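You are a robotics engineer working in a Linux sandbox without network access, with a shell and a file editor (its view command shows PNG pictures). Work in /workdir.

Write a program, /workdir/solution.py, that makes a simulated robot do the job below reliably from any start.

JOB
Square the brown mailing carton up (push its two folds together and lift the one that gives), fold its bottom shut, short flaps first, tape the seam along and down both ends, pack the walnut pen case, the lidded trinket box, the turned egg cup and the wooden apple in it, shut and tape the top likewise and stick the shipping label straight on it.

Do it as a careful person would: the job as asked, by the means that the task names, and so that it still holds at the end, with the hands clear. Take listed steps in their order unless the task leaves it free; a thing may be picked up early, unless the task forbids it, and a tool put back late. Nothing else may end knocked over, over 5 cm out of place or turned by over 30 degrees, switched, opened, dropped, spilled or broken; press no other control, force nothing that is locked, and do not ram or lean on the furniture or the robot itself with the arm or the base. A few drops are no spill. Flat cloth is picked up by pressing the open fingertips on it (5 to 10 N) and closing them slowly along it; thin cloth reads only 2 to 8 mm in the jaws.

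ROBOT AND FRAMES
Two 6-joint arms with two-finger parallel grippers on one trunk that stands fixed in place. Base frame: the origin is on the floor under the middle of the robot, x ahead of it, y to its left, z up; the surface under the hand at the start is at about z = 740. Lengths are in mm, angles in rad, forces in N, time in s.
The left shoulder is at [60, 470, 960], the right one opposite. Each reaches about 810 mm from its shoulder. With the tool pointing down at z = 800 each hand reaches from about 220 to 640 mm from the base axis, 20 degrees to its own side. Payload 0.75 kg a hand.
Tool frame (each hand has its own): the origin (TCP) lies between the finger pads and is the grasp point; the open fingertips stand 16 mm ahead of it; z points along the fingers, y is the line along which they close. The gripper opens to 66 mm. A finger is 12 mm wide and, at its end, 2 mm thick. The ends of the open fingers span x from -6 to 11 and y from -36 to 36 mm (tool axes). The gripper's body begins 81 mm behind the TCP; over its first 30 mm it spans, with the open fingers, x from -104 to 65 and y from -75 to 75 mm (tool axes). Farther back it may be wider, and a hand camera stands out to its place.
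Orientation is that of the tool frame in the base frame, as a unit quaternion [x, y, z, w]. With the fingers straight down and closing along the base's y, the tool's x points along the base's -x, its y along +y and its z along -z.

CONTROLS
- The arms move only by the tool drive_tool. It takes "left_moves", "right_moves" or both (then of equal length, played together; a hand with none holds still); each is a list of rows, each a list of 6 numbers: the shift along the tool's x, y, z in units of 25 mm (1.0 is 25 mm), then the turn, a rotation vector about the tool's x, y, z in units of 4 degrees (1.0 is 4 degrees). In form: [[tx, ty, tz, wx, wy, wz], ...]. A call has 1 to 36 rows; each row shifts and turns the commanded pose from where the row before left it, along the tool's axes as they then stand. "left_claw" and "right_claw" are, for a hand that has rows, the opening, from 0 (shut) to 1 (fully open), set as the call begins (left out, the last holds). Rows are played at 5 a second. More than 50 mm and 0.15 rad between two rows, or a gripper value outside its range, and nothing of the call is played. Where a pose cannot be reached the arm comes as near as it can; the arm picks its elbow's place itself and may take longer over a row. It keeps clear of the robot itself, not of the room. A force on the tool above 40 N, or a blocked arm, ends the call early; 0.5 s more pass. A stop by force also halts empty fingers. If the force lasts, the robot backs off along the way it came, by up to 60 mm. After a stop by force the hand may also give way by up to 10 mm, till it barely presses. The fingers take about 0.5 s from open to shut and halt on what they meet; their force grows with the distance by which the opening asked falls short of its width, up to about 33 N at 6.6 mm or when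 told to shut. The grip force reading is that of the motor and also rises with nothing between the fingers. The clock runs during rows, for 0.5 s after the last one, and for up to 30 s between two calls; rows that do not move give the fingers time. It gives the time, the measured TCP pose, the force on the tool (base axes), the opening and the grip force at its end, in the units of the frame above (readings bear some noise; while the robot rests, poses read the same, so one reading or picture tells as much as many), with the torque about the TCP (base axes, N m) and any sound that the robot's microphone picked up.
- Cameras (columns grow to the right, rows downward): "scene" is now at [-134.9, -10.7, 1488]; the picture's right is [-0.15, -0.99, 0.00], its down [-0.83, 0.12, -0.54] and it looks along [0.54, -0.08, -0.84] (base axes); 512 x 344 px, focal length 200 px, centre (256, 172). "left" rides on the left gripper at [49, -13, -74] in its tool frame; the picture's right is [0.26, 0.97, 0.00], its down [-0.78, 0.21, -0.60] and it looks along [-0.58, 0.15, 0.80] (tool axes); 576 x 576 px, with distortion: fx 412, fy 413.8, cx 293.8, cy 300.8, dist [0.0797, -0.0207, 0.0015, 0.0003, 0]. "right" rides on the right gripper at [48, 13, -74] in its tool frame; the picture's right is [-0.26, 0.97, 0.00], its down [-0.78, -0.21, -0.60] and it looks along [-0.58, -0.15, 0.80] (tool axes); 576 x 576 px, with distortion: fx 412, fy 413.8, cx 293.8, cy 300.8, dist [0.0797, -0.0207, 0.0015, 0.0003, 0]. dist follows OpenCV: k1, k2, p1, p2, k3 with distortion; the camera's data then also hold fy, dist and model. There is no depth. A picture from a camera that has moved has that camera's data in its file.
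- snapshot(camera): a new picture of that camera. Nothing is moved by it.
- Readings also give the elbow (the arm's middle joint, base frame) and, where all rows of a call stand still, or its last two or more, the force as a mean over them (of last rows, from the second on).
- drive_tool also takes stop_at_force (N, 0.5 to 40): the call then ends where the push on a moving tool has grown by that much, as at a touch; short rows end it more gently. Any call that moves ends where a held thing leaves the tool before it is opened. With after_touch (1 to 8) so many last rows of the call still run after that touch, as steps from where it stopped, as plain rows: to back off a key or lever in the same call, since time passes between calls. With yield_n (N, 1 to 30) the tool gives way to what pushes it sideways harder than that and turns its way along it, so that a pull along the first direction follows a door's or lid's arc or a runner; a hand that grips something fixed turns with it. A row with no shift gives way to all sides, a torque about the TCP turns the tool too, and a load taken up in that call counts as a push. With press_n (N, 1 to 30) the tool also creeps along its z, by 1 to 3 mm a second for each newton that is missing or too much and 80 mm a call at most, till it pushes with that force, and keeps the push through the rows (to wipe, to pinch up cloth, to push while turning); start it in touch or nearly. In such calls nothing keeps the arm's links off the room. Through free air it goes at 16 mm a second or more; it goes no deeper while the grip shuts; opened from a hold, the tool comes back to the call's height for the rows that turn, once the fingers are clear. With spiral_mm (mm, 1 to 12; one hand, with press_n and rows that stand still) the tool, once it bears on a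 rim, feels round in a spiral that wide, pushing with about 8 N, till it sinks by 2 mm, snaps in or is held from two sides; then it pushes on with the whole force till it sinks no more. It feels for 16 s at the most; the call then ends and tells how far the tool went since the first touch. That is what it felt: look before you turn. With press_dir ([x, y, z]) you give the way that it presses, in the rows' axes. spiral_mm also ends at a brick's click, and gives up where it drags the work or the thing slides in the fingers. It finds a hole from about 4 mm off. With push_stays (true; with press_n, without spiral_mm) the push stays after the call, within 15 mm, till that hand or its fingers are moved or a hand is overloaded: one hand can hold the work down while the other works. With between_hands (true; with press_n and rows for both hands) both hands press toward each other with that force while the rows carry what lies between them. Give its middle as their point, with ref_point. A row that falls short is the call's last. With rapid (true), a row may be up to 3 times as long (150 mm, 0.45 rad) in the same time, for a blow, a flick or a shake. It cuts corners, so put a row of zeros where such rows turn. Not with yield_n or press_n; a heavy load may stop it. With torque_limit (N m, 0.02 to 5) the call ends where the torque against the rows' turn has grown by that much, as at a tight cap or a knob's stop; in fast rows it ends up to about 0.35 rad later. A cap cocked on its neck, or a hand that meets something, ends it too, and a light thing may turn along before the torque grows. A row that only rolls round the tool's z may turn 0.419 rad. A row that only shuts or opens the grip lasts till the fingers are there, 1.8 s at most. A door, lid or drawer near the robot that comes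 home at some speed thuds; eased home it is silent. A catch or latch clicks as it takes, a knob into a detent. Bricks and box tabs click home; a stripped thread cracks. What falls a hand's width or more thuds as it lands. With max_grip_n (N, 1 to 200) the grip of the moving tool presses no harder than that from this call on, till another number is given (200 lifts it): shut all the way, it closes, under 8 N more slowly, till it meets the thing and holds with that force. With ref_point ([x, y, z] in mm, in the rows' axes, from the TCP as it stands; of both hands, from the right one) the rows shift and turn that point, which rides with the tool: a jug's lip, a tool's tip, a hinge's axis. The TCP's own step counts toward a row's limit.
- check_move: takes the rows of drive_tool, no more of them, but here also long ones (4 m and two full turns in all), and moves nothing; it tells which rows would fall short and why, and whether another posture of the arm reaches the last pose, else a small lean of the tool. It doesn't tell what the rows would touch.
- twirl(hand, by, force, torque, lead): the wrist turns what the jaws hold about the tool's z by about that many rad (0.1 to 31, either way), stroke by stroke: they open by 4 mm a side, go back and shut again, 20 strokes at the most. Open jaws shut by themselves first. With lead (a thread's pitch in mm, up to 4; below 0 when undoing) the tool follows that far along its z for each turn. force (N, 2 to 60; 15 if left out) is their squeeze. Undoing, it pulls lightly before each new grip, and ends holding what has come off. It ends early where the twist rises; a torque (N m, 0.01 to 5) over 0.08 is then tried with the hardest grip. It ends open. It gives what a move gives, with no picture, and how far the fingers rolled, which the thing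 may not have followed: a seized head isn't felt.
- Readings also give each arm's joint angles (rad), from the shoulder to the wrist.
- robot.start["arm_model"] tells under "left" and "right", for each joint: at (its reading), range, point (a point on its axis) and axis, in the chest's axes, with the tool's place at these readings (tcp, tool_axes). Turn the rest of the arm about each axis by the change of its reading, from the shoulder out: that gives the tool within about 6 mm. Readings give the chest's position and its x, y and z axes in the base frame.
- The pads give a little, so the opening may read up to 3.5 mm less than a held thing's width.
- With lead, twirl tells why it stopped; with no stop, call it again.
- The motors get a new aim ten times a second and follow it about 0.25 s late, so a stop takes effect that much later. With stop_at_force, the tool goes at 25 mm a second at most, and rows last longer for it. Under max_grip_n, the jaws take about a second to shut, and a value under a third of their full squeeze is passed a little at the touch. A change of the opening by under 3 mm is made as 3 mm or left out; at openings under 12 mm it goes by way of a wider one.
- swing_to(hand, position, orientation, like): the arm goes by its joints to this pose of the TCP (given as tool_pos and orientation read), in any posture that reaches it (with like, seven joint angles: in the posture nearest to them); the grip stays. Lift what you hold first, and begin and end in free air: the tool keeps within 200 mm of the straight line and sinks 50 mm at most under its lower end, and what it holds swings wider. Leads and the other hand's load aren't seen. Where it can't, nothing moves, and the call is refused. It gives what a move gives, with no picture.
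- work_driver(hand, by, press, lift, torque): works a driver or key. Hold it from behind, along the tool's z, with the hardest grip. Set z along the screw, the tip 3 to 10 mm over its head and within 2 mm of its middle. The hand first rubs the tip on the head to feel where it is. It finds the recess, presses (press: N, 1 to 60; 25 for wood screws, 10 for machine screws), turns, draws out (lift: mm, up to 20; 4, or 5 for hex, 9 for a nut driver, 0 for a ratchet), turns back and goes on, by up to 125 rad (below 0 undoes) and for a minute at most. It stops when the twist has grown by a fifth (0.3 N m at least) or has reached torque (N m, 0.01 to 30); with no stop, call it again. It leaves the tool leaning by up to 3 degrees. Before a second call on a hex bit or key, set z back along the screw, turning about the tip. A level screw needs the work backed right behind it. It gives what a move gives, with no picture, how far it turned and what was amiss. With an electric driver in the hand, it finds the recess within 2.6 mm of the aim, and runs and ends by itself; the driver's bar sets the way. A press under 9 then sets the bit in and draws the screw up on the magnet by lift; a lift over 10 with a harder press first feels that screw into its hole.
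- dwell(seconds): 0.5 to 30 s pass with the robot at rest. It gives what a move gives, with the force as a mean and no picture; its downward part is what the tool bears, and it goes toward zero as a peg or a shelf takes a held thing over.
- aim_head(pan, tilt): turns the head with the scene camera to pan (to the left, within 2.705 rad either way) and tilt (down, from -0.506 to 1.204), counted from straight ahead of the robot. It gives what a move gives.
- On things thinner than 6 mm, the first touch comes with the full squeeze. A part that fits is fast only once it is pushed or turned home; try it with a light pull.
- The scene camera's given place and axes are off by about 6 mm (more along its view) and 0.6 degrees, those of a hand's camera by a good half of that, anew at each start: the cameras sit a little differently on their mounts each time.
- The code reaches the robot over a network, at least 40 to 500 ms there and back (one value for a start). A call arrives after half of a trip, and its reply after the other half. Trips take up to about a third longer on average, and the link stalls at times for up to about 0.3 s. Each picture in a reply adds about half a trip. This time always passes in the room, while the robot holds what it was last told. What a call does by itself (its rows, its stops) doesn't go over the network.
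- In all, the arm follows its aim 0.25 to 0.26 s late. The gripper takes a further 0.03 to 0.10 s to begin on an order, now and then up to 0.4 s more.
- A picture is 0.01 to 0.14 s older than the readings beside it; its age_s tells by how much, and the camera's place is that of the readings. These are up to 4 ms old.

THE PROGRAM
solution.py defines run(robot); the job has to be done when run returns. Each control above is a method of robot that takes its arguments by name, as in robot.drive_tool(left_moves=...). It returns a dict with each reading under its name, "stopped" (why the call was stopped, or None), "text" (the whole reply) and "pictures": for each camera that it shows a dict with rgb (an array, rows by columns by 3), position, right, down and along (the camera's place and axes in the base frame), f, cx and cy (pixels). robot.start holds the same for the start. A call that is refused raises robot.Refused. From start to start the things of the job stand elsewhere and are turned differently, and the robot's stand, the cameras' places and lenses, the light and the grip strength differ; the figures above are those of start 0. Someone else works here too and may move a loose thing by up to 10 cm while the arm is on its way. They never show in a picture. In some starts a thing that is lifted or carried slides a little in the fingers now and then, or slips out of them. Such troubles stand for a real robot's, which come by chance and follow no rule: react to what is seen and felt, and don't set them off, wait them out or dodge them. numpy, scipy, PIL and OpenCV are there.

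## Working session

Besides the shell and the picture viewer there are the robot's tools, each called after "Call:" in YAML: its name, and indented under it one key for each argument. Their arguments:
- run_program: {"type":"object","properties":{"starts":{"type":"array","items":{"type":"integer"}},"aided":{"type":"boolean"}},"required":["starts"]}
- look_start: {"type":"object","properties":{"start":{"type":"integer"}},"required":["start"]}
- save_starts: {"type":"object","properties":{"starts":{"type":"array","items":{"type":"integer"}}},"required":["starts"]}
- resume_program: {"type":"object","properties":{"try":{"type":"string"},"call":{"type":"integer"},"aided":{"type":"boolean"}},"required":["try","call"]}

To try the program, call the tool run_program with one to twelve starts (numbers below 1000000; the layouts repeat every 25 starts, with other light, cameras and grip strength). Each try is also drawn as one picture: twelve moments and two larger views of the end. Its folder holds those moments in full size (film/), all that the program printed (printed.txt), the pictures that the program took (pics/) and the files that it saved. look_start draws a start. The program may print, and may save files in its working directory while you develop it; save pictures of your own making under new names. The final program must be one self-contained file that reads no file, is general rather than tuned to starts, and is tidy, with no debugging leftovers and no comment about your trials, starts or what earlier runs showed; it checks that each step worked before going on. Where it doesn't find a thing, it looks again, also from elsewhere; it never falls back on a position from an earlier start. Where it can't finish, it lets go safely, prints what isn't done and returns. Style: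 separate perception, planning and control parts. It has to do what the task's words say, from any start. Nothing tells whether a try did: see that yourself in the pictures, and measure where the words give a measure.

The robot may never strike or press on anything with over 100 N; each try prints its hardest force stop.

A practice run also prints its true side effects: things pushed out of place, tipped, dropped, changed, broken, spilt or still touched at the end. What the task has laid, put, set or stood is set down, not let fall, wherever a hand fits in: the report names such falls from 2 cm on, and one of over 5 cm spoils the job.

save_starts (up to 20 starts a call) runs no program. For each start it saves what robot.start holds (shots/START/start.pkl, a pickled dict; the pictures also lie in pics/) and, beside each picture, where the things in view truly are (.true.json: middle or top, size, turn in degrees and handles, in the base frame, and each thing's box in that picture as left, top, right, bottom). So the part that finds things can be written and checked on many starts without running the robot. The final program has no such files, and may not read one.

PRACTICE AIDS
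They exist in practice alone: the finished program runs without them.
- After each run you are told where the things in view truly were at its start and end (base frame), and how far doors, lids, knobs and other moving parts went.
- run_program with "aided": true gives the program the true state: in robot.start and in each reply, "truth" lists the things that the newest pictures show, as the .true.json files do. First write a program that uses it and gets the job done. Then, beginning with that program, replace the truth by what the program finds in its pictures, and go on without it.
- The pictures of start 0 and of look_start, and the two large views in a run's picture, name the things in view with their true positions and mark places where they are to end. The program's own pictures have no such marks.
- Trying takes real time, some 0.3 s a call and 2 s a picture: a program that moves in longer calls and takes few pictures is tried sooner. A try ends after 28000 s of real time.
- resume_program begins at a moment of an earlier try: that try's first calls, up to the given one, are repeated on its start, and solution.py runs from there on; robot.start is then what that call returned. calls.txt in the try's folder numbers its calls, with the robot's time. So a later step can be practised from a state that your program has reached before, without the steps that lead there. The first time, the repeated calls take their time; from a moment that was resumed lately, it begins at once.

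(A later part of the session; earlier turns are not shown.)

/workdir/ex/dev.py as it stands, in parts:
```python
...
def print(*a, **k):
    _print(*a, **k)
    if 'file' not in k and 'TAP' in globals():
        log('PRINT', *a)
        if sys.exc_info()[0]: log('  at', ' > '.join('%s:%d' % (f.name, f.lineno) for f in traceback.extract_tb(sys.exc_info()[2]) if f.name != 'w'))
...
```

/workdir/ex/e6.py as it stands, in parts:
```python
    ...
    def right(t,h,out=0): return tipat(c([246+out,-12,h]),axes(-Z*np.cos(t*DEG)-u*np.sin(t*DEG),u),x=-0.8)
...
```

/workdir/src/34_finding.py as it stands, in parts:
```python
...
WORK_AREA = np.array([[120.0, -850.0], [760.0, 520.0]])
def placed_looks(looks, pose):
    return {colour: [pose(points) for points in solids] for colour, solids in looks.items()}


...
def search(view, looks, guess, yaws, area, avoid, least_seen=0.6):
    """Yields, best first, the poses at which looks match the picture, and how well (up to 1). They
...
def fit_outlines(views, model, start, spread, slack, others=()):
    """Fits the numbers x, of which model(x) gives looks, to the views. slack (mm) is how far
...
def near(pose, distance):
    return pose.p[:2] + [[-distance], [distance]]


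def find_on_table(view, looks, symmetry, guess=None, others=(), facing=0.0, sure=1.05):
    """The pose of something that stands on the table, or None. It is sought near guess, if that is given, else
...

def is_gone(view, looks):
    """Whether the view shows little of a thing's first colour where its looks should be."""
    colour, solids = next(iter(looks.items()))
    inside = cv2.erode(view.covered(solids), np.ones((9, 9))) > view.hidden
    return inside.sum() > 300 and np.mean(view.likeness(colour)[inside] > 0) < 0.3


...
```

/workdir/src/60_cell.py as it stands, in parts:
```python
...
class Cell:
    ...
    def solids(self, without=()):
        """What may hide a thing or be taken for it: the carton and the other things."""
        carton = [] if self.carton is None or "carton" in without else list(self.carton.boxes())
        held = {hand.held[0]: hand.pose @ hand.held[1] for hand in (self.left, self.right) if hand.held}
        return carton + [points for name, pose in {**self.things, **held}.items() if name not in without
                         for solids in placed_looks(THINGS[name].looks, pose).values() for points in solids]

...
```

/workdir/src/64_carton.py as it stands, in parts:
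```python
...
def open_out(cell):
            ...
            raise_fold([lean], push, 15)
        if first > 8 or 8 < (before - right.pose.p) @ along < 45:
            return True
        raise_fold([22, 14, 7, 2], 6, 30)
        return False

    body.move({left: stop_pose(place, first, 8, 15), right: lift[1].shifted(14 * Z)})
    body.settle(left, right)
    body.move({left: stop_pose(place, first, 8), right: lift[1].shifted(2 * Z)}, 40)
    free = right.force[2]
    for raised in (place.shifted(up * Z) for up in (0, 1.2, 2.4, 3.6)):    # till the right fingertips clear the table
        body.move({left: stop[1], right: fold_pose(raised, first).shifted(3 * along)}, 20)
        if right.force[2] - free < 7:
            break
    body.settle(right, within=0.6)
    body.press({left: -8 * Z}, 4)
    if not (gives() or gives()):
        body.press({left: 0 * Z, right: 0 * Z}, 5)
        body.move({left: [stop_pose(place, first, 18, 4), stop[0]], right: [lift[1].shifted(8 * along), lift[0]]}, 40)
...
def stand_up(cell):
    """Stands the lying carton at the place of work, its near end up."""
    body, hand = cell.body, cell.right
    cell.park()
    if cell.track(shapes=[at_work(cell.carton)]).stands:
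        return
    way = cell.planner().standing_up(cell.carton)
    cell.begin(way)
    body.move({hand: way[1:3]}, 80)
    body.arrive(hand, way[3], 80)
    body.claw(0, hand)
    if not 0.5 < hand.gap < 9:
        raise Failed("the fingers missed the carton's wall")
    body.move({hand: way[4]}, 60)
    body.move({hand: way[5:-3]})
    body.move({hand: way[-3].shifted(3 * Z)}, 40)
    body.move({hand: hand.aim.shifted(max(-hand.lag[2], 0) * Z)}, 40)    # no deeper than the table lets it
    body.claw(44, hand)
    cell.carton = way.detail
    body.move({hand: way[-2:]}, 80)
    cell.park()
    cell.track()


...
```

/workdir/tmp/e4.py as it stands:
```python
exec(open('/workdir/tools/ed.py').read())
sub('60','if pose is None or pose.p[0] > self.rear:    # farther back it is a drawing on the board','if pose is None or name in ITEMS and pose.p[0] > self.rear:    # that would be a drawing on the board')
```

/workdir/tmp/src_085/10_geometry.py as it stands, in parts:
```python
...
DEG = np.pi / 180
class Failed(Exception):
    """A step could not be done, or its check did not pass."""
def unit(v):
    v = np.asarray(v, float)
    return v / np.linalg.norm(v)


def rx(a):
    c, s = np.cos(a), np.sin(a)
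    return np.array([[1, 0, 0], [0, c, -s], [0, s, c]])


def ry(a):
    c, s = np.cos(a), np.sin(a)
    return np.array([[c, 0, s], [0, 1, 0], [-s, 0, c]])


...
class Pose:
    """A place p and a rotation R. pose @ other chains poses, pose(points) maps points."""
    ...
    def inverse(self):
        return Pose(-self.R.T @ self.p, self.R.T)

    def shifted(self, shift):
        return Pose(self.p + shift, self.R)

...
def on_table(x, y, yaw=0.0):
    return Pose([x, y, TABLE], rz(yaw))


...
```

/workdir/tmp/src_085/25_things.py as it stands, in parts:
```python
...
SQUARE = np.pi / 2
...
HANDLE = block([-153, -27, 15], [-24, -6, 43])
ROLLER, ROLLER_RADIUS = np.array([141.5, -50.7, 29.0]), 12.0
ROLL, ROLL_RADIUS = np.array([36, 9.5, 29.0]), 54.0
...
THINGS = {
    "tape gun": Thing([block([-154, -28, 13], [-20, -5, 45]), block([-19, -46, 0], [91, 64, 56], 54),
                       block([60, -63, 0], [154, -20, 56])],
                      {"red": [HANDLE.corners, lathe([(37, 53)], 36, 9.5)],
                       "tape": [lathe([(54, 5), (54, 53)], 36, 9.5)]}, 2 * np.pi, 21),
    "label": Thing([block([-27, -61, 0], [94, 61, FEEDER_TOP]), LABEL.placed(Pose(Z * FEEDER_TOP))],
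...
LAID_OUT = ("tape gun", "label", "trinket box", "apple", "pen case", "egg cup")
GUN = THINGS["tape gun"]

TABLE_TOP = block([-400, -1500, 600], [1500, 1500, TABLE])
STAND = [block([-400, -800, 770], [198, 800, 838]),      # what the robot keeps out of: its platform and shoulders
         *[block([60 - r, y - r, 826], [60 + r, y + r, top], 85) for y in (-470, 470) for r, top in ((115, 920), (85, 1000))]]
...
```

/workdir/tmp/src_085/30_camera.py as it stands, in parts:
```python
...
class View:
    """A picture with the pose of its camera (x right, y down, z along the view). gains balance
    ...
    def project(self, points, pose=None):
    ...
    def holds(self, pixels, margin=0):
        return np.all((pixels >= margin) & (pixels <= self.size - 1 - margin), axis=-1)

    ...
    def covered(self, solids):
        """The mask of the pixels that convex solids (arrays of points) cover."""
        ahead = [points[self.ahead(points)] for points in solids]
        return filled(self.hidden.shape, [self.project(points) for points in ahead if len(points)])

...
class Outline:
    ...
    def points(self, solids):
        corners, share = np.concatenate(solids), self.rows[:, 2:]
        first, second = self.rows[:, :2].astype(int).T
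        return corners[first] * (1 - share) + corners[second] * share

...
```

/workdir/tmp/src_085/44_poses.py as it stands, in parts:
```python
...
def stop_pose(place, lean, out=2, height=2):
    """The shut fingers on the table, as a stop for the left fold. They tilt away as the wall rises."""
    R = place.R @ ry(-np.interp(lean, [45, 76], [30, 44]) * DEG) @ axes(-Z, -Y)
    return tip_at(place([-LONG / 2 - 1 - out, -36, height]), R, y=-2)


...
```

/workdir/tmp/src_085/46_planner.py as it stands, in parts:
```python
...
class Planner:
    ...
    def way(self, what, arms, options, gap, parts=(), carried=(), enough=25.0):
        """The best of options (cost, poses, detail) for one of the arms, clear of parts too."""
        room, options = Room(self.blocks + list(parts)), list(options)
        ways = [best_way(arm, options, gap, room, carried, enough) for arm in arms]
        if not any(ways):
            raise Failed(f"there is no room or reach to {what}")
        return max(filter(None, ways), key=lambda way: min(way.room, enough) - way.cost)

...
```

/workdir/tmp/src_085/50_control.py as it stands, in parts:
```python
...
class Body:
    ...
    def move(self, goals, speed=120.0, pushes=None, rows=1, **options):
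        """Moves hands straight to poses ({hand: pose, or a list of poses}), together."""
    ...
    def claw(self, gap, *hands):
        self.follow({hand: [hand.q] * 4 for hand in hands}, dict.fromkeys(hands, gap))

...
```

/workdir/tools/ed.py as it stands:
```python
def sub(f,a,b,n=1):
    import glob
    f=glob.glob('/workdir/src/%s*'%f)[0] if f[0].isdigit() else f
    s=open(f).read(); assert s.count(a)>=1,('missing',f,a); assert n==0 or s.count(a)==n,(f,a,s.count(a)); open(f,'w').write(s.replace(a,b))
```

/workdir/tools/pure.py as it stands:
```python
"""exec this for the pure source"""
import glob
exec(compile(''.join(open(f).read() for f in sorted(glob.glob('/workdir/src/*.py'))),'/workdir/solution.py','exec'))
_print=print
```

View /workdir/tmp/m.png

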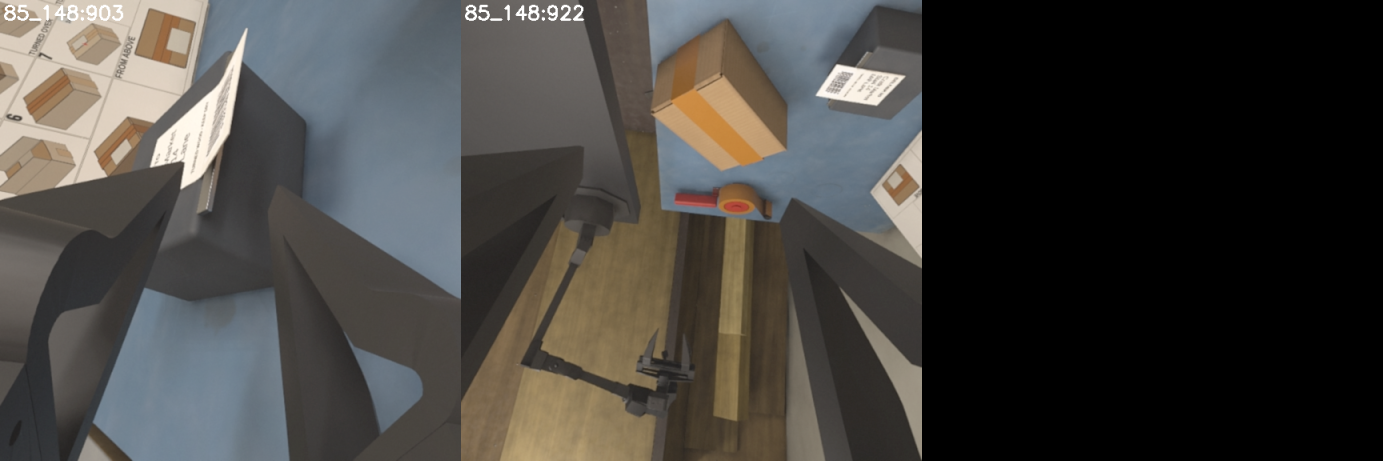

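```bash
cd /workdir && grep -n "^def faces" -A10 src/*.py; for d in runs/08[2-5]_start*; do grep "SIGHT label \(left\|right\) True" $d/log.txt | tail -1 | sed -E 's/.*label (.).*err \[ *([-0-9.]+) +([-0-9.]+) *\] ([-0-9.]+).*/\1:\2,\3,\4/' | tr '\n' ' '; done; echo; grep -n "def viewing" -A12 src/46_planner.py
```

```text
src/40_paths.py:50:def faces(way, points):
src/40_paths.py-51-    """Whether the hand's camera has a good part of the points in view at the start of a way."""
src/40_paths.py-52-    local = (way[0] @ way.arm.mount).inverse()(points)
src/40_paths.py-53-    return np.mean(np.abs(local[:, :2]).max(axis=1) < 0.66 * local[:, 2]) > 0.2
src/40_paths.py-54-
src/40_paths.py-55-
src/40_paths.py-56-def calibration_postures(arm, middle, count=8):
src/40_paths.py-57-    """Postures that show the flat carton from many sides and tell most about the arm's errors."""
src/40_paths.py-58-    rng, probe = np.random.default_rng(0), Arm(arm.name)
src/40_paths.py-59-    marks = middle + np.array([[x, y, 0] for x in (-110, 110) for y in (-150, 150)])
src/40_paths.py-60-    options = []
l:-2.4,-0.1,-0.2 l:-4.6,5.1,-0.2 l:-3.,3.5,0.6 l:-6.1,1.2,-0.4 l:-0.2,-0.7,-1.1 l:-1.6,1.2,0.3 l:-3.6,1.1,0.3 l:-1.3,-0.9,0.0 l:-1.9,1.5,0.1 l:-2.3,-0.8,-2.6 l:0.2,-0.6,-1.0 l:-2.1,0.5,-0.5 l:-2.8,1.8,0.1 l:-4.3,1.5,-0.2 l:0.6,1.8,-0.9 l:-0.1,0.3,0.1 l:-6.2,7.7,0.6 l:-0.1,-0.5,-0.2 l:-2.2,1.7,-0.0 l:-0.5,0.5,-1.2 l:-4.6,2.1,0.7 l:-6.3,2.6,0.6 l:-2.,0.4,0.0 l:-5.4,6.8,0.1 l:-2.7,2.9,0.6 l:-4.2,0.2,-0.5 l:1.4,-1.9,-0.0 l:0.1,-1.,-1.0 l:-1.8,0.1,0.4 l:1.,-0.1,-0.0 l:-0.2,0.5,-0.2 l:-3.7,2.9,-0.6 l:-2.3,2.2,-0.7 l:-5.1,0.8,-0.3 l:-2.7,2.4,0.6 l:0.,-0.7,-0.0 l:-1.3,1.,-0.1 l:-0.,-1.8,-3.2 l:-1.6,0.4,-0.4 
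29:    def viewing(self, arms, target, distance, directions, parts):
30-        """A pose, if there is one, from which a hand's camera sees target, in one of the directions from it."""
31-        ways = []
32-        for arm in arms:
33-            options = [(k, [looking(arm, target + distance * unit(direction), target, up, 22 * DEG)], None)
34-                       for k, direction in enumerate(directions) for up in (Z, X, -X, Y, -Y)
35-                       if abs(unit(direction) @ up) < 0.95]
36-            ways.append(best_way(arm, options, FULL_GAP, Room(self.blocks + parts), enough=40))
37-        return max(filter(None, ways), key=lambda way: min(way.room, 40) - way.cost, default=None)
38-
39-    # ---- the carton
40-
41-    def sliding(self, start, goal, lean=FLAT_LEAN):
```

```bash
cd /workdir && python3 - <<'E'
exec(open('tools/ed.py').read())
sub('40','''    """Whether the hand's camera has a good part of the points in view at the start of a way."""
    local = (way[0] @ way.arm.mount).inverse()(points)
    return np.mean(np.abs(local[:, :2]).max(axis=1) < 0.66 * local[:, 2]) > 0.2
''','''    """Whether the hand's camera has a good part of the points in view at the start of a way, and from well above."""
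    camera = way[0] @ way.arm.mount
    local, top = camera.inverse()(points), np.r_[points[:, :2].mean(axis=0), points[:, 2].max()]
    return np.mean(np.abs(local[:, :2]).max(axis=1) < 0.66 * local[:, 2]) > 0.2 and unit(camera.p - top)[2] > 0.5
''')
sub('66','''    body.claw(0, hand)
    body.move({hand: way[2]}, 20)
''','''    body.claw(0, hand)
    if hand.gap > 3:
        raise Failed("the fingers have caught the feeder")
    body.move({hand: way[2]}, 20)
''')
sub('64','''    body.move({left: stop_pose(place, first, 8), right: lift[1].shifted(2 * Z)}, 40)
    free = right.force[2]
''','''    free = max(right.force[2], 0)
    body.move({left: stop_pose(place, first, 8), right: lift[1].shifted(2 * Z)}, 40)
    free = min(right.force[2], free + 2)
''')
sub('25','''GUN = THINGS["tape gun"]
''','''GUN = THINGS["tape gun"]
GUN_ON_EDGE = [Pose([0, 29 * sign, height], ry(pitch * DEG) @ rx(sign * SQUARE))    # how else it can come to rest
               for sign, pitch, height in ((1, -7, 45), (-1, -16, 49))]
''')
sub('34','''def is_gone(view, looks):''','''def find_on_edge(view, others):
    """The pose of the tape gun if it stands on one of its edges, or None."""
    for rest in GUN_ON_EDGE:
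        looks = placed_looks({colour: solids[:1] for colour, solids in GUN.looks.items()}, rest)
        pose = find_on_table(view, looks, GUN.symmetry, others=others, sure=0.9)
        if pose:
            return pose @ rest
    return None


def is_gone(view, looks):''')
E
cat > tmp/e131.py <<'E'
exec(open('/workdir/tools/pure.py').read())
import json,sys,glob
from PIL import Image
for r in GUN_ON_EDGE:
    p=r(GUN.skin); print('low',p[:,2].min().round(1),'handle end',r(HANDLE.corners)[:,2].min().round(1),'roll',(r(ROLL)[2]-54).round(1),'roller',(r(ROLLER)[2]-12).round(1), r([0,0,29]).round(1))
def load(p):
    d=json.load(open(p+'.json')); d['rgb']=np.array(Image.open(p+'.png').convert('RGB')); return d
def cands(v,looks):
    o=[]
    for rough,match in itertools.islice(search(v,looks,on_table(450,-150),np.arange(-15,15)*6*DEG,WORK_AREA,v.covered(()),0.8),2):
        pose,m2=next(search(v,looks,rough,np.arange(-2,3)*3*DEG,near(rough,20),v.covered(()),0.8))
        x,e,f=fit_outlines([v],lambda x: placed_looks(looks,on_table(*x)),[*pose.p[:2],pose.yaw],[15,15,.15],8,())
        o.append('%4d %4d %3d m%.2f'%(x[0],x[1],x[2]/DEG,m2+f/2*(f>.3 and max(e[:2])<5)))
    return o[0]
fs=[f[:-4] for f in sorted(glob.glob('runs/085_start131/pics/*.png'),key=lambda f:int(f.split('/')[-1].split('_')[0]))]
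fs=[f for f in fs if 1008<int(f.split('/')[-1].split('_')[0])<1066 or int(f.split('/')[-1].split('_')[0]) in (932,47,48,927)]
for f in fs:
    v=View(load(f),None if 'scene' in f else f.split('_')[-1])
    px=v.project(np.array([[500,-530,780.]]))
    if not v.holds(px,10)[0]: continue
    print(f.split('/')[-1],'flat',cands(v,GUN.looks),*[' | edge '+cands(v,placed_looks({c:s[:1] for c,s in GUN.looks.items()},r)) for r in GUN_ON_EDGE])
E
python3 tmp/e131.py
```

```text
low -10.7 handle end -0.4 roll 4.8 roller -0.1 [-0.  0. 45.]
low -3.6 handle end 12.6 roll -4.2 roller 124.7 [-0.  0. 49.]
1010_scene flat  482 -232 -23 m0.49  | edge  544 -280 -37 m0.10  | edge  543 -279 -30 m0.21
1013_scene flat  481 -231 -23 m0.49  | edge  541 -268 -33 m0.11  | edge  548 -275 -33 m0.21
1023_scene flat  483 -232 -18 m0.48  | edge  554 -272 -26 m0.11  | edge  545 -275 -31 m0.21
1026_scene flat  482 -232 -18 m0.48  | edge  541 -269 -29 m0.11  | edge  545 -275 -33 m0.21
1033_scene flat  490 -240 -14 m0.52  | edge  558 -281 -29 m0.18  | edge  558 -273 -30 m0.25
1038_scene flat  637 -723 -33 m0.02  | edge  639 -738 -28 m-0.04  | edge  604 -707 -28 m0.09
1055_scene flat  560 -547  -7 m0.28  | edge  534 -533  14 m0.98  | edge  535 -533   3 m0.64
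1056_scene flat  559 -548  -9 m0.28  | edge  534 -533  14 m0.98  | edge  535 -533   4 m0.65
1059_right flat  521 -499  16 m0.45  | edge  537 -503 -89 m0.18  | edge  538 -535  87 m0.20
1061_right flat  515 -492  22 m0.25  | edge  522 -517  14 m0.54  | edge  540 -440  87 m0.18
1063_right flat  521 -514  12 m0.49  | edge  515 -495  25 m0.35  | edge  524 -538   9 m0.73
```

```bash
cd /workdir && ls && wc -l src/* && cat tools/build.sh && cat tools/go.sh
```

```text
__pycache__
ex
pics
runs
shots
solution.py
src
start0
tmp
tools
   117 src/10_geometry.py
   110 src/20_arm.py
   187 src/25_things.py
   212 src/30_camera.py
   118 src/32_calibration.py
   200 src/34_finding.py
    95 src/40_paths.py
   181 src/42_routes.py
   200 src/44_poses.py
   443 src/46_planner.py
   262 src/50_control.py
   214 src/60_cell.py
   223 src/62_handling.py
   297 src/64_carton.py
   257 src/66_taping.py
   132 src/70_job.py
  3248 total
#!/bin/sh
# tools/build.sh [experiment]  -> solution.py
cd /workdir
if [ -n "$1" ]; then cat src/*.py ex/dev.py "$@" > solution.py; else cat src/*.py > solution.py; fi
python3 -m py_compile solution.py
#!/bin/sh
# tools/go.sh "python for DEV" : builds solution.py with the harness
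cd /workdir; cat src/*.py ex/dev.py > solution.py; echo "DEV.update($1)" >> solution.py; [ -n "$2" ] && cat $2 >> solution.py; python3 -m py_compile solution.py
```

```bash
cd /workdir && diff -ru tmp/src_085 src | head -250
```

```text
diff -ru tmp/src_085/25_things.py src/25_things.py
--- tmp/src_085/25_things.py	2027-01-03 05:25:04.230812963 +0000
+++ src/25_things.py	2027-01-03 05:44:42.999847914 +0000
@@ -173,6 +173,8 @@
 ITEMS = ("pen case", "trinket box", "egg cup", "apple")
 LAID_OUT = ("tape gun", "label", "trinket box", "apple", "pen case", "egg cup")
 GUN = THINGS["tape gun"]
+GUN_ON_EDGE = [Pose([0, 29 * sign, height], ry(pitch * DEG) @ rx(sign * SQUARE))    # how else it can come to rest
+               for sign, pitch, height in ((1, -7, 45), (-1, -16, 49))]
 
 TABLE_TOP = block([-400, -1500, 600], [1500, 1500, TABLE])
 STAND = [block([-400, -800, 770], [198, 800, 838]),      # what the robot keeps out of: its platform and shoulders
diff -ru tmp/src_085/32_calibration.py src/32_calibration.py
--- tmp/src_085/32_calibration.py	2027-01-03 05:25:04.231056463 +0000
+++ src/32_calibration.py	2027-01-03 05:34:28.945619398 +0000
@@ -3,6 +3,7 @@
 # ======================================================================================
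 
 CARD_COLOUR = np.array([161.0, 127.0, 87.5])
+ON_TABLE, ON_FLOOR = (-0.15, -1.1), (0.6, 0.55)    # the steps at the card's edge, by what lies behind it
 
 
 def colour_gains(views, flat):
@@ -32,8 +33,9 @@
     return error(x)
 
 
-def lock_on(view, boxes):
-    """The boxes' outline in a view whose camera may be off by some degrees, or None."""
+def lock_on(view, boxes, step):
+    """The boxes' outline in a view whose camera may be off by some degrees, or None. step gives the
+    least likeness to card inside the outline and the most outside."""
     guess = view.pose
     x, spread = np.zeros(6), np.array([15.0] * 3 + [0.06] * 3)
 
@@ -41,7 +43,7 @@
         return Pose(guess.p + x[:3], turn(x[3:]) @ guess.R)
 
     for reach in (70, 50, 30, 15, 8, 4, 3):
-        outline = Outline(view, boxes).snap(view.likeness("card"), reach, -0.15, -1.1)
+        outline = Outline(view, boxes).snap(view.likeness("card"), reach, *step)
         if len(outline.rows) < 40:
             break
         x, _ = robust_fit(lambda x: outline.misses(boxes, camera(x)), x, spread, reach / 4,
diff -ru tmp/src_085/34_finding.py src/34_finding.py
--- tmp/src_085/34_finding.py	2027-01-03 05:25:04.232060884 +0000
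+++ src/34_finding.py	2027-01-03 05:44:43.000385484 +0000
@@ -75,9 +75,9 @@
     return pose.p[:2] + [[-distance], [distance]]
 
 
-def find_on_table(view, looks, symmetry, guess=None, others=(), facing=0.0):
-    """The pose of something that stands on the table, or None. It is sought near guess, if
-    that is given, else all over the table, turned by at most a right angle from facing."""
+def find_on_table(view, looks, symmetry, guess=None, others=(), facing=0.0, sure=1.05):
+    """The pose of something that stands on the table, or None. It is sought near guess, if that is given, else
+    all over the table, turned by at most a right angle from facing, where it has to match better than sure."""
 
     def fitted(pose):
         x, error, found = fit_outlines([view], lambda x: placed_looks(looks, on_table(*x)), [*pose.p[:2], pose.yaw],
@@ -99,7 +99,7 @@
             pose, found = fitted(pose)
             finds.append((match + found / 2, pose))
     merit, pose = max(finds, key=lambda find: find[0])
-    return pose if merit > (1.05 if area is WORK_AREA else 0.8) else None
+    return pose if merit > (sure if area is WORK_AREA else 0.8) else None
 
 
 def find_on_card(view, thing, guess, others):
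@@ -109,6 +109,16 @@
     return pose and pose.shifted(3 * CARD * Z)
 
 
+def find_on_edge(view, others):
+    """The pose of the tape gun if it stands on one of its edges, or None."""
+    for rest in GUN_ON_EDGE:
+        looks = placed_looks({colour: solids[:1] for colour, solids in GUN.looks.items()}, rest)
+        pose = find_on_table(view, looks, GUN.symmetry, others=others, sure=0.9)
+        if pose:
+            return pose @ rest
+    return None
+
+
 def is_gone(view, looks):
     """Whether the view shows little of a thing's first colour where its looks should be."""
     colour, solids = next(iter(looks.items()))
diff -ru tmp/src_085/40_paths.py src/40_paths.py
--- tmp/src_085/40_paths.py	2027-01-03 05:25:04.230559683 +0000
+++ src/40_paths.py	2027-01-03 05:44:42.995307740 +0000
@@ -48,9 +48,10 @@
 
 
 def faces(way, points):
-    """Whether the hand's camera has a good part of the points in view at the start of a way."""
-    local = (way[0] @ way.arm.mount).inverse()(points)
-    return np.mean(np.abs(local[:, :2]).max(axis=1) < 0.66 * local[:, 2]) > 0.2
+    """Whether the hand's camera has a good part of the points in view at the start of a way, and from well above."""
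+    camera = way[0] @ way.arm.mount
+    local, top = camera.inverse()(points), np.r_[points[:, :2].mean(axis=0), points[:, 2].max()]
+    return np.mean(np.abs(local[:, :2]).max(axis=1) < 0.66 * local[:, 2]) > 0.2 and unit(camera.p - top)[2] > 0.5
 
 
 def calibration_postures(arm, middle, count=8):
diff -ru tmp/src_085/60_cell.py src/60_cell.py
--- tmp/src_085/60_cell.py	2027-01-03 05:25:04.231179943 +0000
+++ src/60_cell.py	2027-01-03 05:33:33.399581078 +0000
@@ -73,7 +73,7 @@
                     dict.fromkeys(body.hands.values(), FULL_GAP))
         for pan, tilt in ((-0.25, 0.9), (-0.6, 0.9), (0.2, 0.9)):
             body.aim_head(pan, tilt)
-            flat = find_on_table(eyes.view(), {"card": list(FLAT_BOXES)}, np.pi, facing=-SQUARE)
+            flat = find_on_table(eyes.view(), {"card": list(FLAT_BOXES)}, np.pi, facing=-SQUARE, sure=0.8)
             if flat:
                 break
         else:
@@ -88,7 +88,8 @@
             eyes.gains[name] = colour_gains(views, flat)
             for view in views:
                 view.balance(eyes.gains[name])
-            outlines += filter(None, [lock_on(view, flat(FLAT_BOXES)) for view in views])
+            outlines += filter(None, [lock_on(view, flat(FLAT_BOXES), ON_TABLE) or lock_on(view, flat(FLAT_BOXES), ON_FLOOR)
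+                                      for view in views])
             fingertips.append(Fingertips(views))
         if min(sum(outline.view.hand == name for outline in outlines) for name in HANDS) < 4:
             raise Failed("the hands' cameras don't show the flat carton well")
diff -ru tmp/src_085/64_carton.py src/64_carton.py
--- tmp/src_085/64_carton.py	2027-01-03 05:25:04.231697453 +0000
+++ src/64_carton.py	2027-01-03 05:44:42.999191253 +0000
@@ -60,8 +60,9 @@
 
     body.move({left: stop_pose(place, first, 8, 15), right: lift[1].shifted(14 * Z)})
     body.settle(left, right)
+    free = max(right.force[2], 0)
     body.move({left: stop_pose(place, first, 8), right: lift[1].shifted(2 * Z)}, 40)
-    free = right.force[2]
+    free = min(right.force[2], free + 2)
     for raised in (place.shifted(up * Z) for up in (0, 1.2, 2.4, 3.6)):    # till the right fingertips clear the table
         body.move({left: stop[1], right: fold_pose(raised, first).shifted(3 * along)}, 20)
         if right.force[2] - free < 7:
@@ -78,7 +79,7 @@
 
 def overfold(cell, last):
     """Goes on from open_out: rolls the right fingers on top of the fold, folds the carton on to
-    the lean last (degrees) and lets it spring back."""
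+    the lean last (degrees) at most, lets the creases set and the carton spring back."""
     body, left, right, place = cell.body, cell.left, cell.right, cell.carton.place
 
     def inward(lean, force):
@@ -93,10 +94,14 @@
     body.press({left: 0 * Z})
     body.move({left: [left.aim.shifted(10 * Z - 8 * place.R[:, 0]), left.retreat(170)]})
     body.move({right: arc(94, 112, 6)}, 30)
-    body.move({right: arc(116, last, 7)}, 40, pushes={right: 0 * Z})
-    body.wait(8)
-    body.move({right: arc(last, 100, 6) + [overfold_pose(place, lean).shifted(up * Z)
-                                           for lean, up in ((90, 4), (80, 16), (78, 70))]}, 40)
+    body.move({right: arc(116, 133, 6)}, 40, pushes={right: 0 * Z})
+    for reached in np.arange(136, last + 2, 2):
+        body.move({right: overfold_pose(place, reached)}, 40)
+        if np.linalg.norm(right.force) > 22:    # the creases go no farther
+            break
+    body.wait(25)
+    body.move({right: arc(reached, 100, 6) + [overfold_pose(place, lean).shifted(up * Z)
+                                              for lean, up in ((90, 4), (80, 16), (78, 70))]}, 40)
     cell.carton = lying_carton(place @ Pose([-20, 0, 0]), SQUARE)
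 
 
diff -ru tmp/src_085/66_taping.py src/66_taping.py
--- tmp/src_085/66_taping.py	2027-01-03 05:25:04.231824574 +0000
+++ src/66_taping.py	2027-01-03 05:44:42.998636363 +0000
@@ -191,6 +191,8 @@
     body.settle(hand)
     body.arrive(hand, way[1], 40)
     body.claw(0, hand)
+    if hand.gap > 3:
+        raise Failed("the fingers have caught the feeder")
     body.move({hand: way[2]}, 20)
     body.move({hand: way[3]}, 40)
     hand.held, pose = ("peeled label", way.detail.inverse()), cell.things["label"]
diff -ru tmp/src_085/70_job.py src/70_job.py
--- tmp/src_085/70_job.py	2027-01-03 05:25:04.231939454 +0000
+++ src/70_job.py	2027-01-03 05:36:38.817495941 +0000
@@ -61,7 +61,7 @@
     def square_up(self):
         """Opens the flat carton out and folds it so far over that it springs back to square."""
         cell = self.cell
-        lean, fold_to = track_lean(cell), 142
+        lean, fold_to = track_lean(cell), 144
         for _ in range(3):
             if lean < 85:
                 if lean < 50 and not possible(cell.planner().squaring, cell.carton.place, lean):
```

```bash
cd /workdir && cat src/60_cell.py src/62_handling.py
```

```text
# ======================================================================================
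# The job: keeping track of the scene and getting about in it
# ======================================================================================


class Cell:
    """The robot, and what it knows of the table and the things on it."""

    def __init__(self, robot):
        self.body = Body(robot)
        self.eyes = Eyes(self.body)
        self.left, self.right = self.body.left, self.body.right
        self.fixtures, self.table, self.rear = STAND + [UNSEEN], None, np.inf
        self.gun_home = self.gun_place = None    # where the tape gun lay at first, and where it is kept
        self.things, self.packed = {}, {}        # poses on the table, and in the carton's frame
        self.fallen = set()                      # the items that have slipped out of the fingers
        self.carton = self.label = None          # label: its pose once it is on the carton

    def planner(self, without=()):
        return Planner(self.left.arm, self.right.arm, self.fixtures + blocks_of(self.things, without))

    def carton_blocks(self, carton=None):
        """The carton's blocks, and those of what is in it."""
        carton = carton or self.carton
        if carton is None:
            return []
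        return carton.blocks() + [part.placed(carton.pose) for part in blocks_of(self.packed)]

    # ---- getting about

    def other(self, hand):
        return self.left if hand is self.right else self.right

    def go(self, hand, q, gap=None):
        """Takes a hand to joint angles q, clear of everything, and opens it to gap."""
        room = Room([TABLE_TOP] + self.fixtures + blocks_of(self.things) + self.carton_blocks(),
                    self.other(hand).balls(self.other(hand).carried))
        balls = hand_balls(hand.gap if gap is None else gap, hand.carried)
        self.body.travel(hand, plan_route(hand.arm, balls, hand.q, q, room, hand.held), gap=gap)

    def begin(self, way):
        """Takes a hand to the start of its way, and returns that hand."""
        hand = self.body.hands[way.arm.name]
        self.go(hand, way.start, None if hand.held else way.gap)
        self.body.settle(hand, within=3)
        return hand

    def alone(self, way):
        """As begin, with the other hand out of the way."""
        self.park(self.other(self.body.hands[way.arm.name]))
        return self.begin(way)

    def free_hands(self):
        return [hand for hand in (self.left, self.right) if not hand.held and not hand.push.any()]

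    def parked(self):
        return [hand for hand in (self.left, self.right) if np.abs(hand.q - PARKED[hand.name]).max() < 0.2]

    def park(self, *hands):
        """Takes the given hands, or both, out of the way, unless they hold or press something."""
        for hand in hands or (self.left, self.right):
            if hand in self.free_hands() and hand not in self.parked():
                self.go(hand, PARKED[hand.name])
                if hand.gap < 45:
                    self.body.claw(FULL_GAP, hand)

    # ---- seeing

    def calibrate(self):
        """Finds the flat carton and measures the cameras and the arms against it."""
        body, eyes, arms = self.body, self.eyes, {name: hand.arm for name, hand in self.body.hands.items()}
        body.follow({hand: joint_path(hand.arm, [hand.q, PARKED[name]]) for name, hand in body.hands.items()},
                    dict.fromkeys(body.hands.values(), FULL_GAP))
        for pan, tilt in ((-0.25, 0.9), (-0.6, 0.9), (0.2, 0.9)):
            body.aim_head(pan, tilt)
            flat = find_on_table(eyes.view(), {"card": list(FLAT_BOXES)}, np.pi, facing=-SQUARE, sure=0.8)
            if flat:
                break
        else:
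            raise Failed("the flat carton isn't to be seen")
        outlines, fingertips = [], []
        for name, hand in body.hands.items():
            views, hand.arm.errors = [], np.zeros(12)
            for q in in_turn(hand.q, calibration_postures(hand.arm, flat(FLAT_MIDDLE))):
                self.go(hand, q)
                views.append(eyes.view(hand))
            self.park(hand)
            eyes.gains[name] = colour_gains(views, flat)
            for view in views:
                view.balance(eyes.gains[name])
            outlines += filter(None, [lock_on(view, flat(FLAT_BOXES), ON_TABLE) or lock_on(view, flat(FLAT_BOXES), ON_FLOOR)
                                      for view in views])
            fingertips.append(Fingertips(views))
        if min(sum(outline.view.hand == name for outline in outlines) for name in HANDS) < 4:
            raise Failed("the hands' cameras don't show the flat carton well")
        flat, misses = calibrate(arms, outlines, fingertips, flat)
        if max(misses[:len(outlines)]) > 2.5:
            raise Failed("the pictures of the flat carton don't agree")
        body.aim_head(-0.25, 0.9)
        eyes.head_error = Pose()
        head = eyes.view()
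        eyes.gains["scene"] = colour_gains([head], flat)
        head.balance(eyes.gains["scene"])
        eyes.head_error = head_error(head, flat)
        self.carton, self.table = lying_carton(flat, FLAT_LEAN), find_table(head)

    def solids(self, without=()):
        """What may hide a thing or be taken for it: the carton and the other things."""
        carton = [] if self.carton is None or "carton" in without else list(self.carton.boxes())
        held = {hand.held[0]: hand.pose @ hand.held[1] for hand in (self.left, self.right) if hand.held}
        return carton + [points for name, pose in {**self.things, **held}.items() if name not in without
                         for solids in placed_looks(THINGS[name].looks, pose).values() for points in solids]

    def sight(self, name, view, anywhere=False):
        """Notes where the view shows a thing, near its known place or anywhere. False if nowhere."""
        thing, guess = THINGS[name], None if anywhere else self.things[name]
        pose = find_on_table(view, thing.looks, thing.symmetry, guess and on_table(*guess.p[:2], guess.yaw), self.solids([name]))
        if not pose and name in self.fallen:
            pose = find_on_card(view, thing, guess, self.solids([name, "carton"]))
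            pose = pose if pose and self.carton.covers(pose.p) else None
        if pose is None or name in ITEMS and pose.p[0] > self.rear:    # that would be a drawing on the board
            return False
        self.things[name] = pose
        return True

    def look_at(self, hands, target, distance, directions):
        """A view of target from the camera of one of the hands, or None if none gets there."""
        way = self.planner().viewing([hand.arm for hand in hands], target, distance, directions, self.carton_blocks())
        busy = [hand for hand in (self.left, self.right) if hand not in self.free_hands()]
        if way and all(ball_gap(way.balls[0], hand.balls(hand.carried)) > 25 for hand in busy):
            return self.eyes.view(self.alone(way))
        return None

    def seek(self, names):
        """Finds things with the head's camera, and failing that with those of the hands."""
        head = self.eyes.view()
        missing = [name for name in list(names) if not (name in self.things and self.sight(name, head))]
        if missing:
            self.park()
            head = self.eyes.view()
            missing = [name for name in missing if not self.sight(name, head, True)]
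        known = [self.things[name].p + step for name in missing if name in self.things
                 for step in 90 * np.array([0 * X, Y, -Y, -X, X])]
        for spot in known + [on_table(x, y).p for x in (600, 440, 300) for y in (100, -80, -260, -440, -620)]:
            if missing and cv2.pointPolygonTest(self.table, tuple(spot[:2]), True) > -60:
                directions = [Z + 0.3 * unit((spot - self.carton.pose.p) * [1, 1, 0]), Z, Z - 0.4 * X, Z - X]
                view = self.look_at(self.free_hands(), spot, 380, directions)
                missing = [name for name in missing if not (view and self.sight(name, view, True))]
        if missing:
            raise Failed(f"the {missing[0]} isn't to be seen")

    def approach(self, name, plan):
        """Takes a hand to the start of the first of the ways that plan() gives for a thing, and
        plans anew by what its camera shows there, or on the way. Returns the hand and the ways, or None."""
        sure = False
        for attempt in range(6):
            ways = plan()
            if not ways:
                return None
            first, before = ways[0], self.things[name]
            if not sure and (attempt % 2 or not faces(first, before(THINGS[name].skin))):
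                directions = [Z + k * unit(first.arm.shoulder - before.p) for k in (0.5, 1, 2, 4)]
                first = self.planner().viewing([first.arm], before.p, 270, directions, self.carton_blocks()) or first
            hand = self.alone(first)
            if sure:
                return hand, ways
            seen = self.sight(name, self.eyes.view(hand))
            sure = seen and self.things[name].apart(before)[0] < 18
            if not seen or not (sure or attempt):
                self.park(hand)
                self.seek([name])
        raise Failed(f"the {name} isn't where it seems to be")

    def close_in(self, hand, name, pose, near):
        """Brings a hand's fingers round a thing. From near before it, it looks whether that is still there,
        and follows it if it is a little off."""
        before = self.things[name]
        self.body.move({hand: pose.backed(near)})
        self.body.settle(hand)
        view = self.eyes.view(hand)
        if (np.any(np.array(self.things[name].apart(before)) > [14, 7 * DEG]) if self.sight(name, view)
                else is_gone(view, placed_looks(THINGS[name].looks, before))):
            raise Failed(f"the {name} has been moved")
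        shift = (self.things[name].p - before.p) * [1, 1, 0]
        if np.linalg.norm(shift) > 6:
            pose = pose.shifted(shift)
            self.body.move({hand: pose.backed(near)}, 60)
        self.body.arrive(hand, pose, 45)

    def has_slid(self, hand, by):
        """Whether what a hand holds is seen to have shifted by that much anywhere; that is noted."""
        name, before = hand.held
        views = [self.eyes.view(each) for each in (None, self.other(hand))]
        now = fit_held(views, THINGS[name].looks, hand.pose, before, self.solids([name])) or before
        slid = np.abs(now(THINGS[name].skin) - before(THINGS[name].skin)).max() > by
        if slid:
            hand.held = name, now
        return slid

    def track(self, *hands, flaps=(), slack=16.0, shapes=()):
        """Notes where the head, the parked hands and the given ones see the carton, and the angles of the given
        flaps. It is looked for within slack of where it should be, then farther off and in other shapes."""
        views = [self.eyes.view(hand) for hand in (None, *hands, *self.parked())]
        others = self.solids(["carton"])
        carton = fit_carton(views, self.carton, others, flaps, slack)
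        if carton is None:
            guess = find_carton(views[0], [self.carton, *shapes], others)
            carton = guess and fit_carton(views, guess, others, flaps, slack)
        if carton is None:
            raise Failed("the carton isn't as it should be")
        self.carton = carton
        return carton


# ======================================================================================
# The job: handling the loose things
# ======================================================================================


def grip_on(cell, hand, name, grip):
    """Shuts a hand, which has the pose grip on a thing, and checks by the fingers' gap that it has it."""
    cell.body.claw(0, hand)
    if not -7 < hand.gap - THINGS[name].width < 6:
        raise Failed(f"the fingers missed the {name}")
    hand.held = (name, grip.inverse())
    del cell.things[name]


def let_go(cell, hand, gap, pose):
    """Opens a hand, which leaves the thing that it held at pose."""
    name = hand.held[0]
    if hand.gap < THINGS[name].width - 12:
        raise Failed(f"the {name} has slipped out")
    cell.body.claw(gap, hand)
    hand.held = None
    cell.things[name] = pose


def item_ways(cell, name, goals, tilts, rise=20, without=()):
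    carton = cell.carton
    if carton.flaps[0, 0] < -45 * DEG:    # spread flaps give way
        carton = carton.folded(1.2 * SPREAD)
    return cell.planner([name, *without]).moving(THINGS[name], cell.things[name], goals,
                                                 cell.carton_blocks(carton), tilts, rise)


def move_item(cell, name, goals, tilts, rise=20):
    """Sets an item at the best of goals(), which gives (cost, pose) pairs, and returns its pose
    there. None if no hand can do that."""
    body, ready = cell.body, cell.approach(name, lambda: item_ways(cell, name, goals(), tilts, rise))
    if not ready:
        return None
    hand, (take, put) = ready
    cell.close_in(hand, name, take[1], 45)
    grip_on(cell, hand, name, take.detail.inverse() @ take[1])
    body.move({hand: take[2]}, 80)
    put_down(cell, put)
    return put.detail


def put_down(cell, way):
    body, hand = cell.body, cell.begin(way)
    body.move({hand: way[1]}, 80)
    body.settle(hand)
    body.move({hand: way[2].shifted(0.5 * Z)}, 30)
    let_go(cell, hand, way.gap, way.detail)
    body.move({hand: way[3]}, 80)


def rake(cell, name):
    """Swings an item that is too far to be gripped nearer. False if that can't be done."""
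    body, others = cell.body, {each: pose for each, pose in cell.things.items() if each in ITEMS and each != name}
    ready = cell.approach(name, lambda: cell.planner(ITEMS).raking(THINGS[name], cell.things[name], cell.carton_blocks(),
                                                                   blocks_of(others)))
    if not ready:
        return False
    hand, (way,) = ready
    body.move({hand: way[1]}, 50)
    body.settle(hand)
    body.trace({hand: way[2:-1]}, 14, (6, 8))
    cell.things[name] = way.detail[-1]
    body.move({hand: way[-1]}, 60, pushes={hand: 0 * Z})
    return True


def take_gun(cell):
    """Lifts the tape gun with the right hand."""
    body, hand = cell.body, cell.right
    _, (way,) = cell.approach("tape gun", lambda: [cell.planner(["tape gun"]).taking_gun(cell.things["tape gun"])])
    cell.close_in(hand, "tape gun", way[1], 45)
    grip_on(cell, hand, "tape gun", GUN_GRIP)
    hand.load = GUN_WEIGHT
    body.move({hand: way[2:]}, 60)


def lay_gun(cell, pose):
    body, hand = cell.body, cell.right
    for look in (True, True, False):
        way = cell.planner().taking_gun(pose, hand.held[1].inverse())
        cell.go(hand, hand.arm.joints(way[-1], way.start))
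        body.settle(hand)
        if not (look and cell.has_slid(hand, 8)):
            break
    body.move({hand: way[-2:2:-1]}, 60)
    hand.load = 0.4 * GUN_WEIGHT
    body.move({hand: way[1].toward(way[2], 0.4)}, 40)
    hand.load = 0
    body.press({hand: 0 * Z}, 2)
    let_go(cell, hand, way.gap, pose)
    body.move({hand: way[0]})


def release(cell, hand):
    """Frees a hand from whatever it was doing: it sets down what it holds, opens and draws back.
    Only the label, which can't be put back, is kept."""
    body = cell.body
    hand.point = np.zeros(3)
    if hand in cell.parked():
        return
    body.press({hand: 0 * Z}, 2)
    if hand.held and hand.gap < THINGS[hand.held[0]].width - 12:
        name, held = hand.held
        cell.things[name] = on_table(*(hand.pose @ held).p[:2], (hand.pose @ held).yaw)
        hand.held, hand.load = None, 0
        cell.fallen |= {name} & set(ITEMS)
    if not hand.held:
        body.claw(max(hand.gap, 24) if hand.gap > 0.5 else 0, hand)
    if not hand.held or hand.held[0] == "peeled label":
        body.move({hand: hand.retreat(60, 25)}, 60)
    elif hand.held[0] == "tape gun":
        cell.has_slid(hand, 8)
        lay_gun(cell, cell.gun_place)
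    else:
        name, held = hand.held
        spots = spots_for(cell, name, now=hand.aim @ held)
        way = cell.planner().putting(hand.arm, THINGS[name], held.inverse(), spots, cell.carton_blocks())
        if not way:
            raise Failed(f"there is no place to set the {name} down")
        put_down(cell, way)


def gun_room(cell):
    """The room that it takes to lift the gun where it lies."""
    way = cell.planner(["tape gun", *ITEMS]).taking_gun(cell.things["tape gun"])
    return swept_room([way], [part for pose in way[1:] for part in GUN.blocks_at(pose @ GUN_GRIP.inverse())])


def spots_for(cell, name, keep_free=None, count=400, now=None):
    """Free places for a thing that stands on the table, or else is at the pose now."""
    rooms = [Room(blocks_of(cell.things, [name]) + cell.carton_blocks() + cell.fixtures), keep_free,
             name in ITEMS and gun_room(cell)]
    return free_spots(name, now or cell.things[name], cell.table, list(filter(None, rooms)), count)


def good_spots(cell, name, keep_free):
    """The free places from which an item can be packed later on."""
    planner = cell.planner(ITEMS)
    return [(cost, spot) for cost, spot in spots_for(cell, name, keep_free, 30) if planner.packs_from(name, spot)]


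def put_aside(cell, name, keep_free):
    """Moves a thing out of the room that is to be kept free. False if that can't be done now."""
    if name in ITEMS:
        return any(move_item(cell, name, lambda: spots(cell, name, keep_free), ALL_GRIPS) for spots in (good_spots, spots_for))
    for _, spot in spots_for(cell, name, keep_free):
        if possible(cell.planner([name]).taking_gun, spot):
            take_gun(cell)
            lay_gun(cell, spot)
            cell.gun_place = spot
            return True
    return False


def clear(cell, keep_free, names):
    """Puts the named things aside, and with them the items that hem them in. Returns those for which there is no way."""
    names = sorted(names, key=lambda name: -np.ptp(THINGS[name].skin[:, 0]))    # the big ones first
    hemming = [name for name in ITEMS if name in cell.things and name not in names
               and any(cell.things[name].apart(cell.things[other])[0] < 120 for other in names)]
    while names:
        moved = next((name for name in names + hemming if put_aside(cell, name, keep_free)), None)
        if moved is None:
            break
        (names if moved in names else hemming).remove(moved)
    return names


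def fetch(cell, name, goals, tilts, rise=20):
    """As move_item, but if need be the item is first brought to a handier place, and other things
    are cleared out of its way."""
    thing, shoulder = THINGS[name], cell.right.arm.shoulder

    def handier():
        now = cell.things[name].p
        return [(cost, spot) for cost, spot in spots_for(cell, name) if np.linalg.norm(spot.p - now) > 30
                and np.linalg.norm(spot.p - shoulder) < max(np.linalg.norm(now - shoulder) - 25, 560)]

    for _ in range(6):
        cell.park()
        cell.track()
        cell.seek([each for each in ITEMS if each in cell.things])
        pose = move_item(cell, name, goals, tilts, rise)
        if pose:
            return pose
        if move_item(cell, name, handier, ALL_GRIPS):
            continue
        for loose in (ITEMS, [*ITEMS, "tape gun"]):
            ways, passed = item_ways(cell, name, handier(), ALL_GRIPS, without=loose), [cell.things[name]]
            if not ways and thing.symmetry:
                ways = cell.planner(loose).raking(thing, cell.things[name], cell.carton_blocks())
                passed = ways and ways[0].detail
            if ways:
                break
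        else:
            return None
        keep_free = swept_room(ways[:1], [part for each in passed for part in thing.blocks_at(each)])
        others = [each for each in loose if each in cell.things and each != name
                  and intrudes(keep_free, each, cell.things[each])]
        if len(clear(cell, keep_free, others)) == len(others) and not (thing.symmetry and rake(cell, name)):
            return None
    return None


def pack(cell, name):
    """Puts an item in its place in the carton. If the hand's camera doesn't show it there, it is
    looked for on the table. One that has slipped into the carton may stay as it lies."""
    pose = fetch(cell, name, lambda: slot(cell.carton, name), UPRIGHT_GRIPS, 100)
    hand = cell.left if cell.right in cell.parked() else cell.right
    if pose and is_gone(cell.eyes.view(hand), placed_looks(THINGS[name].looks, pose)):
        cell.park()
        cell.sight(name, cell.eyes.view(), anywhere=True)
    inside = cell.carton.pose.inverse() @ cell.things[name]
    if np.any(np.abs(inside.p[:2]) > [LONG / 2, SHORT / 2]):
        raise Failed(f"the {name} doesn't get into the carton")
    cell.packed[name] = inside
    del cell.things[name]
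```

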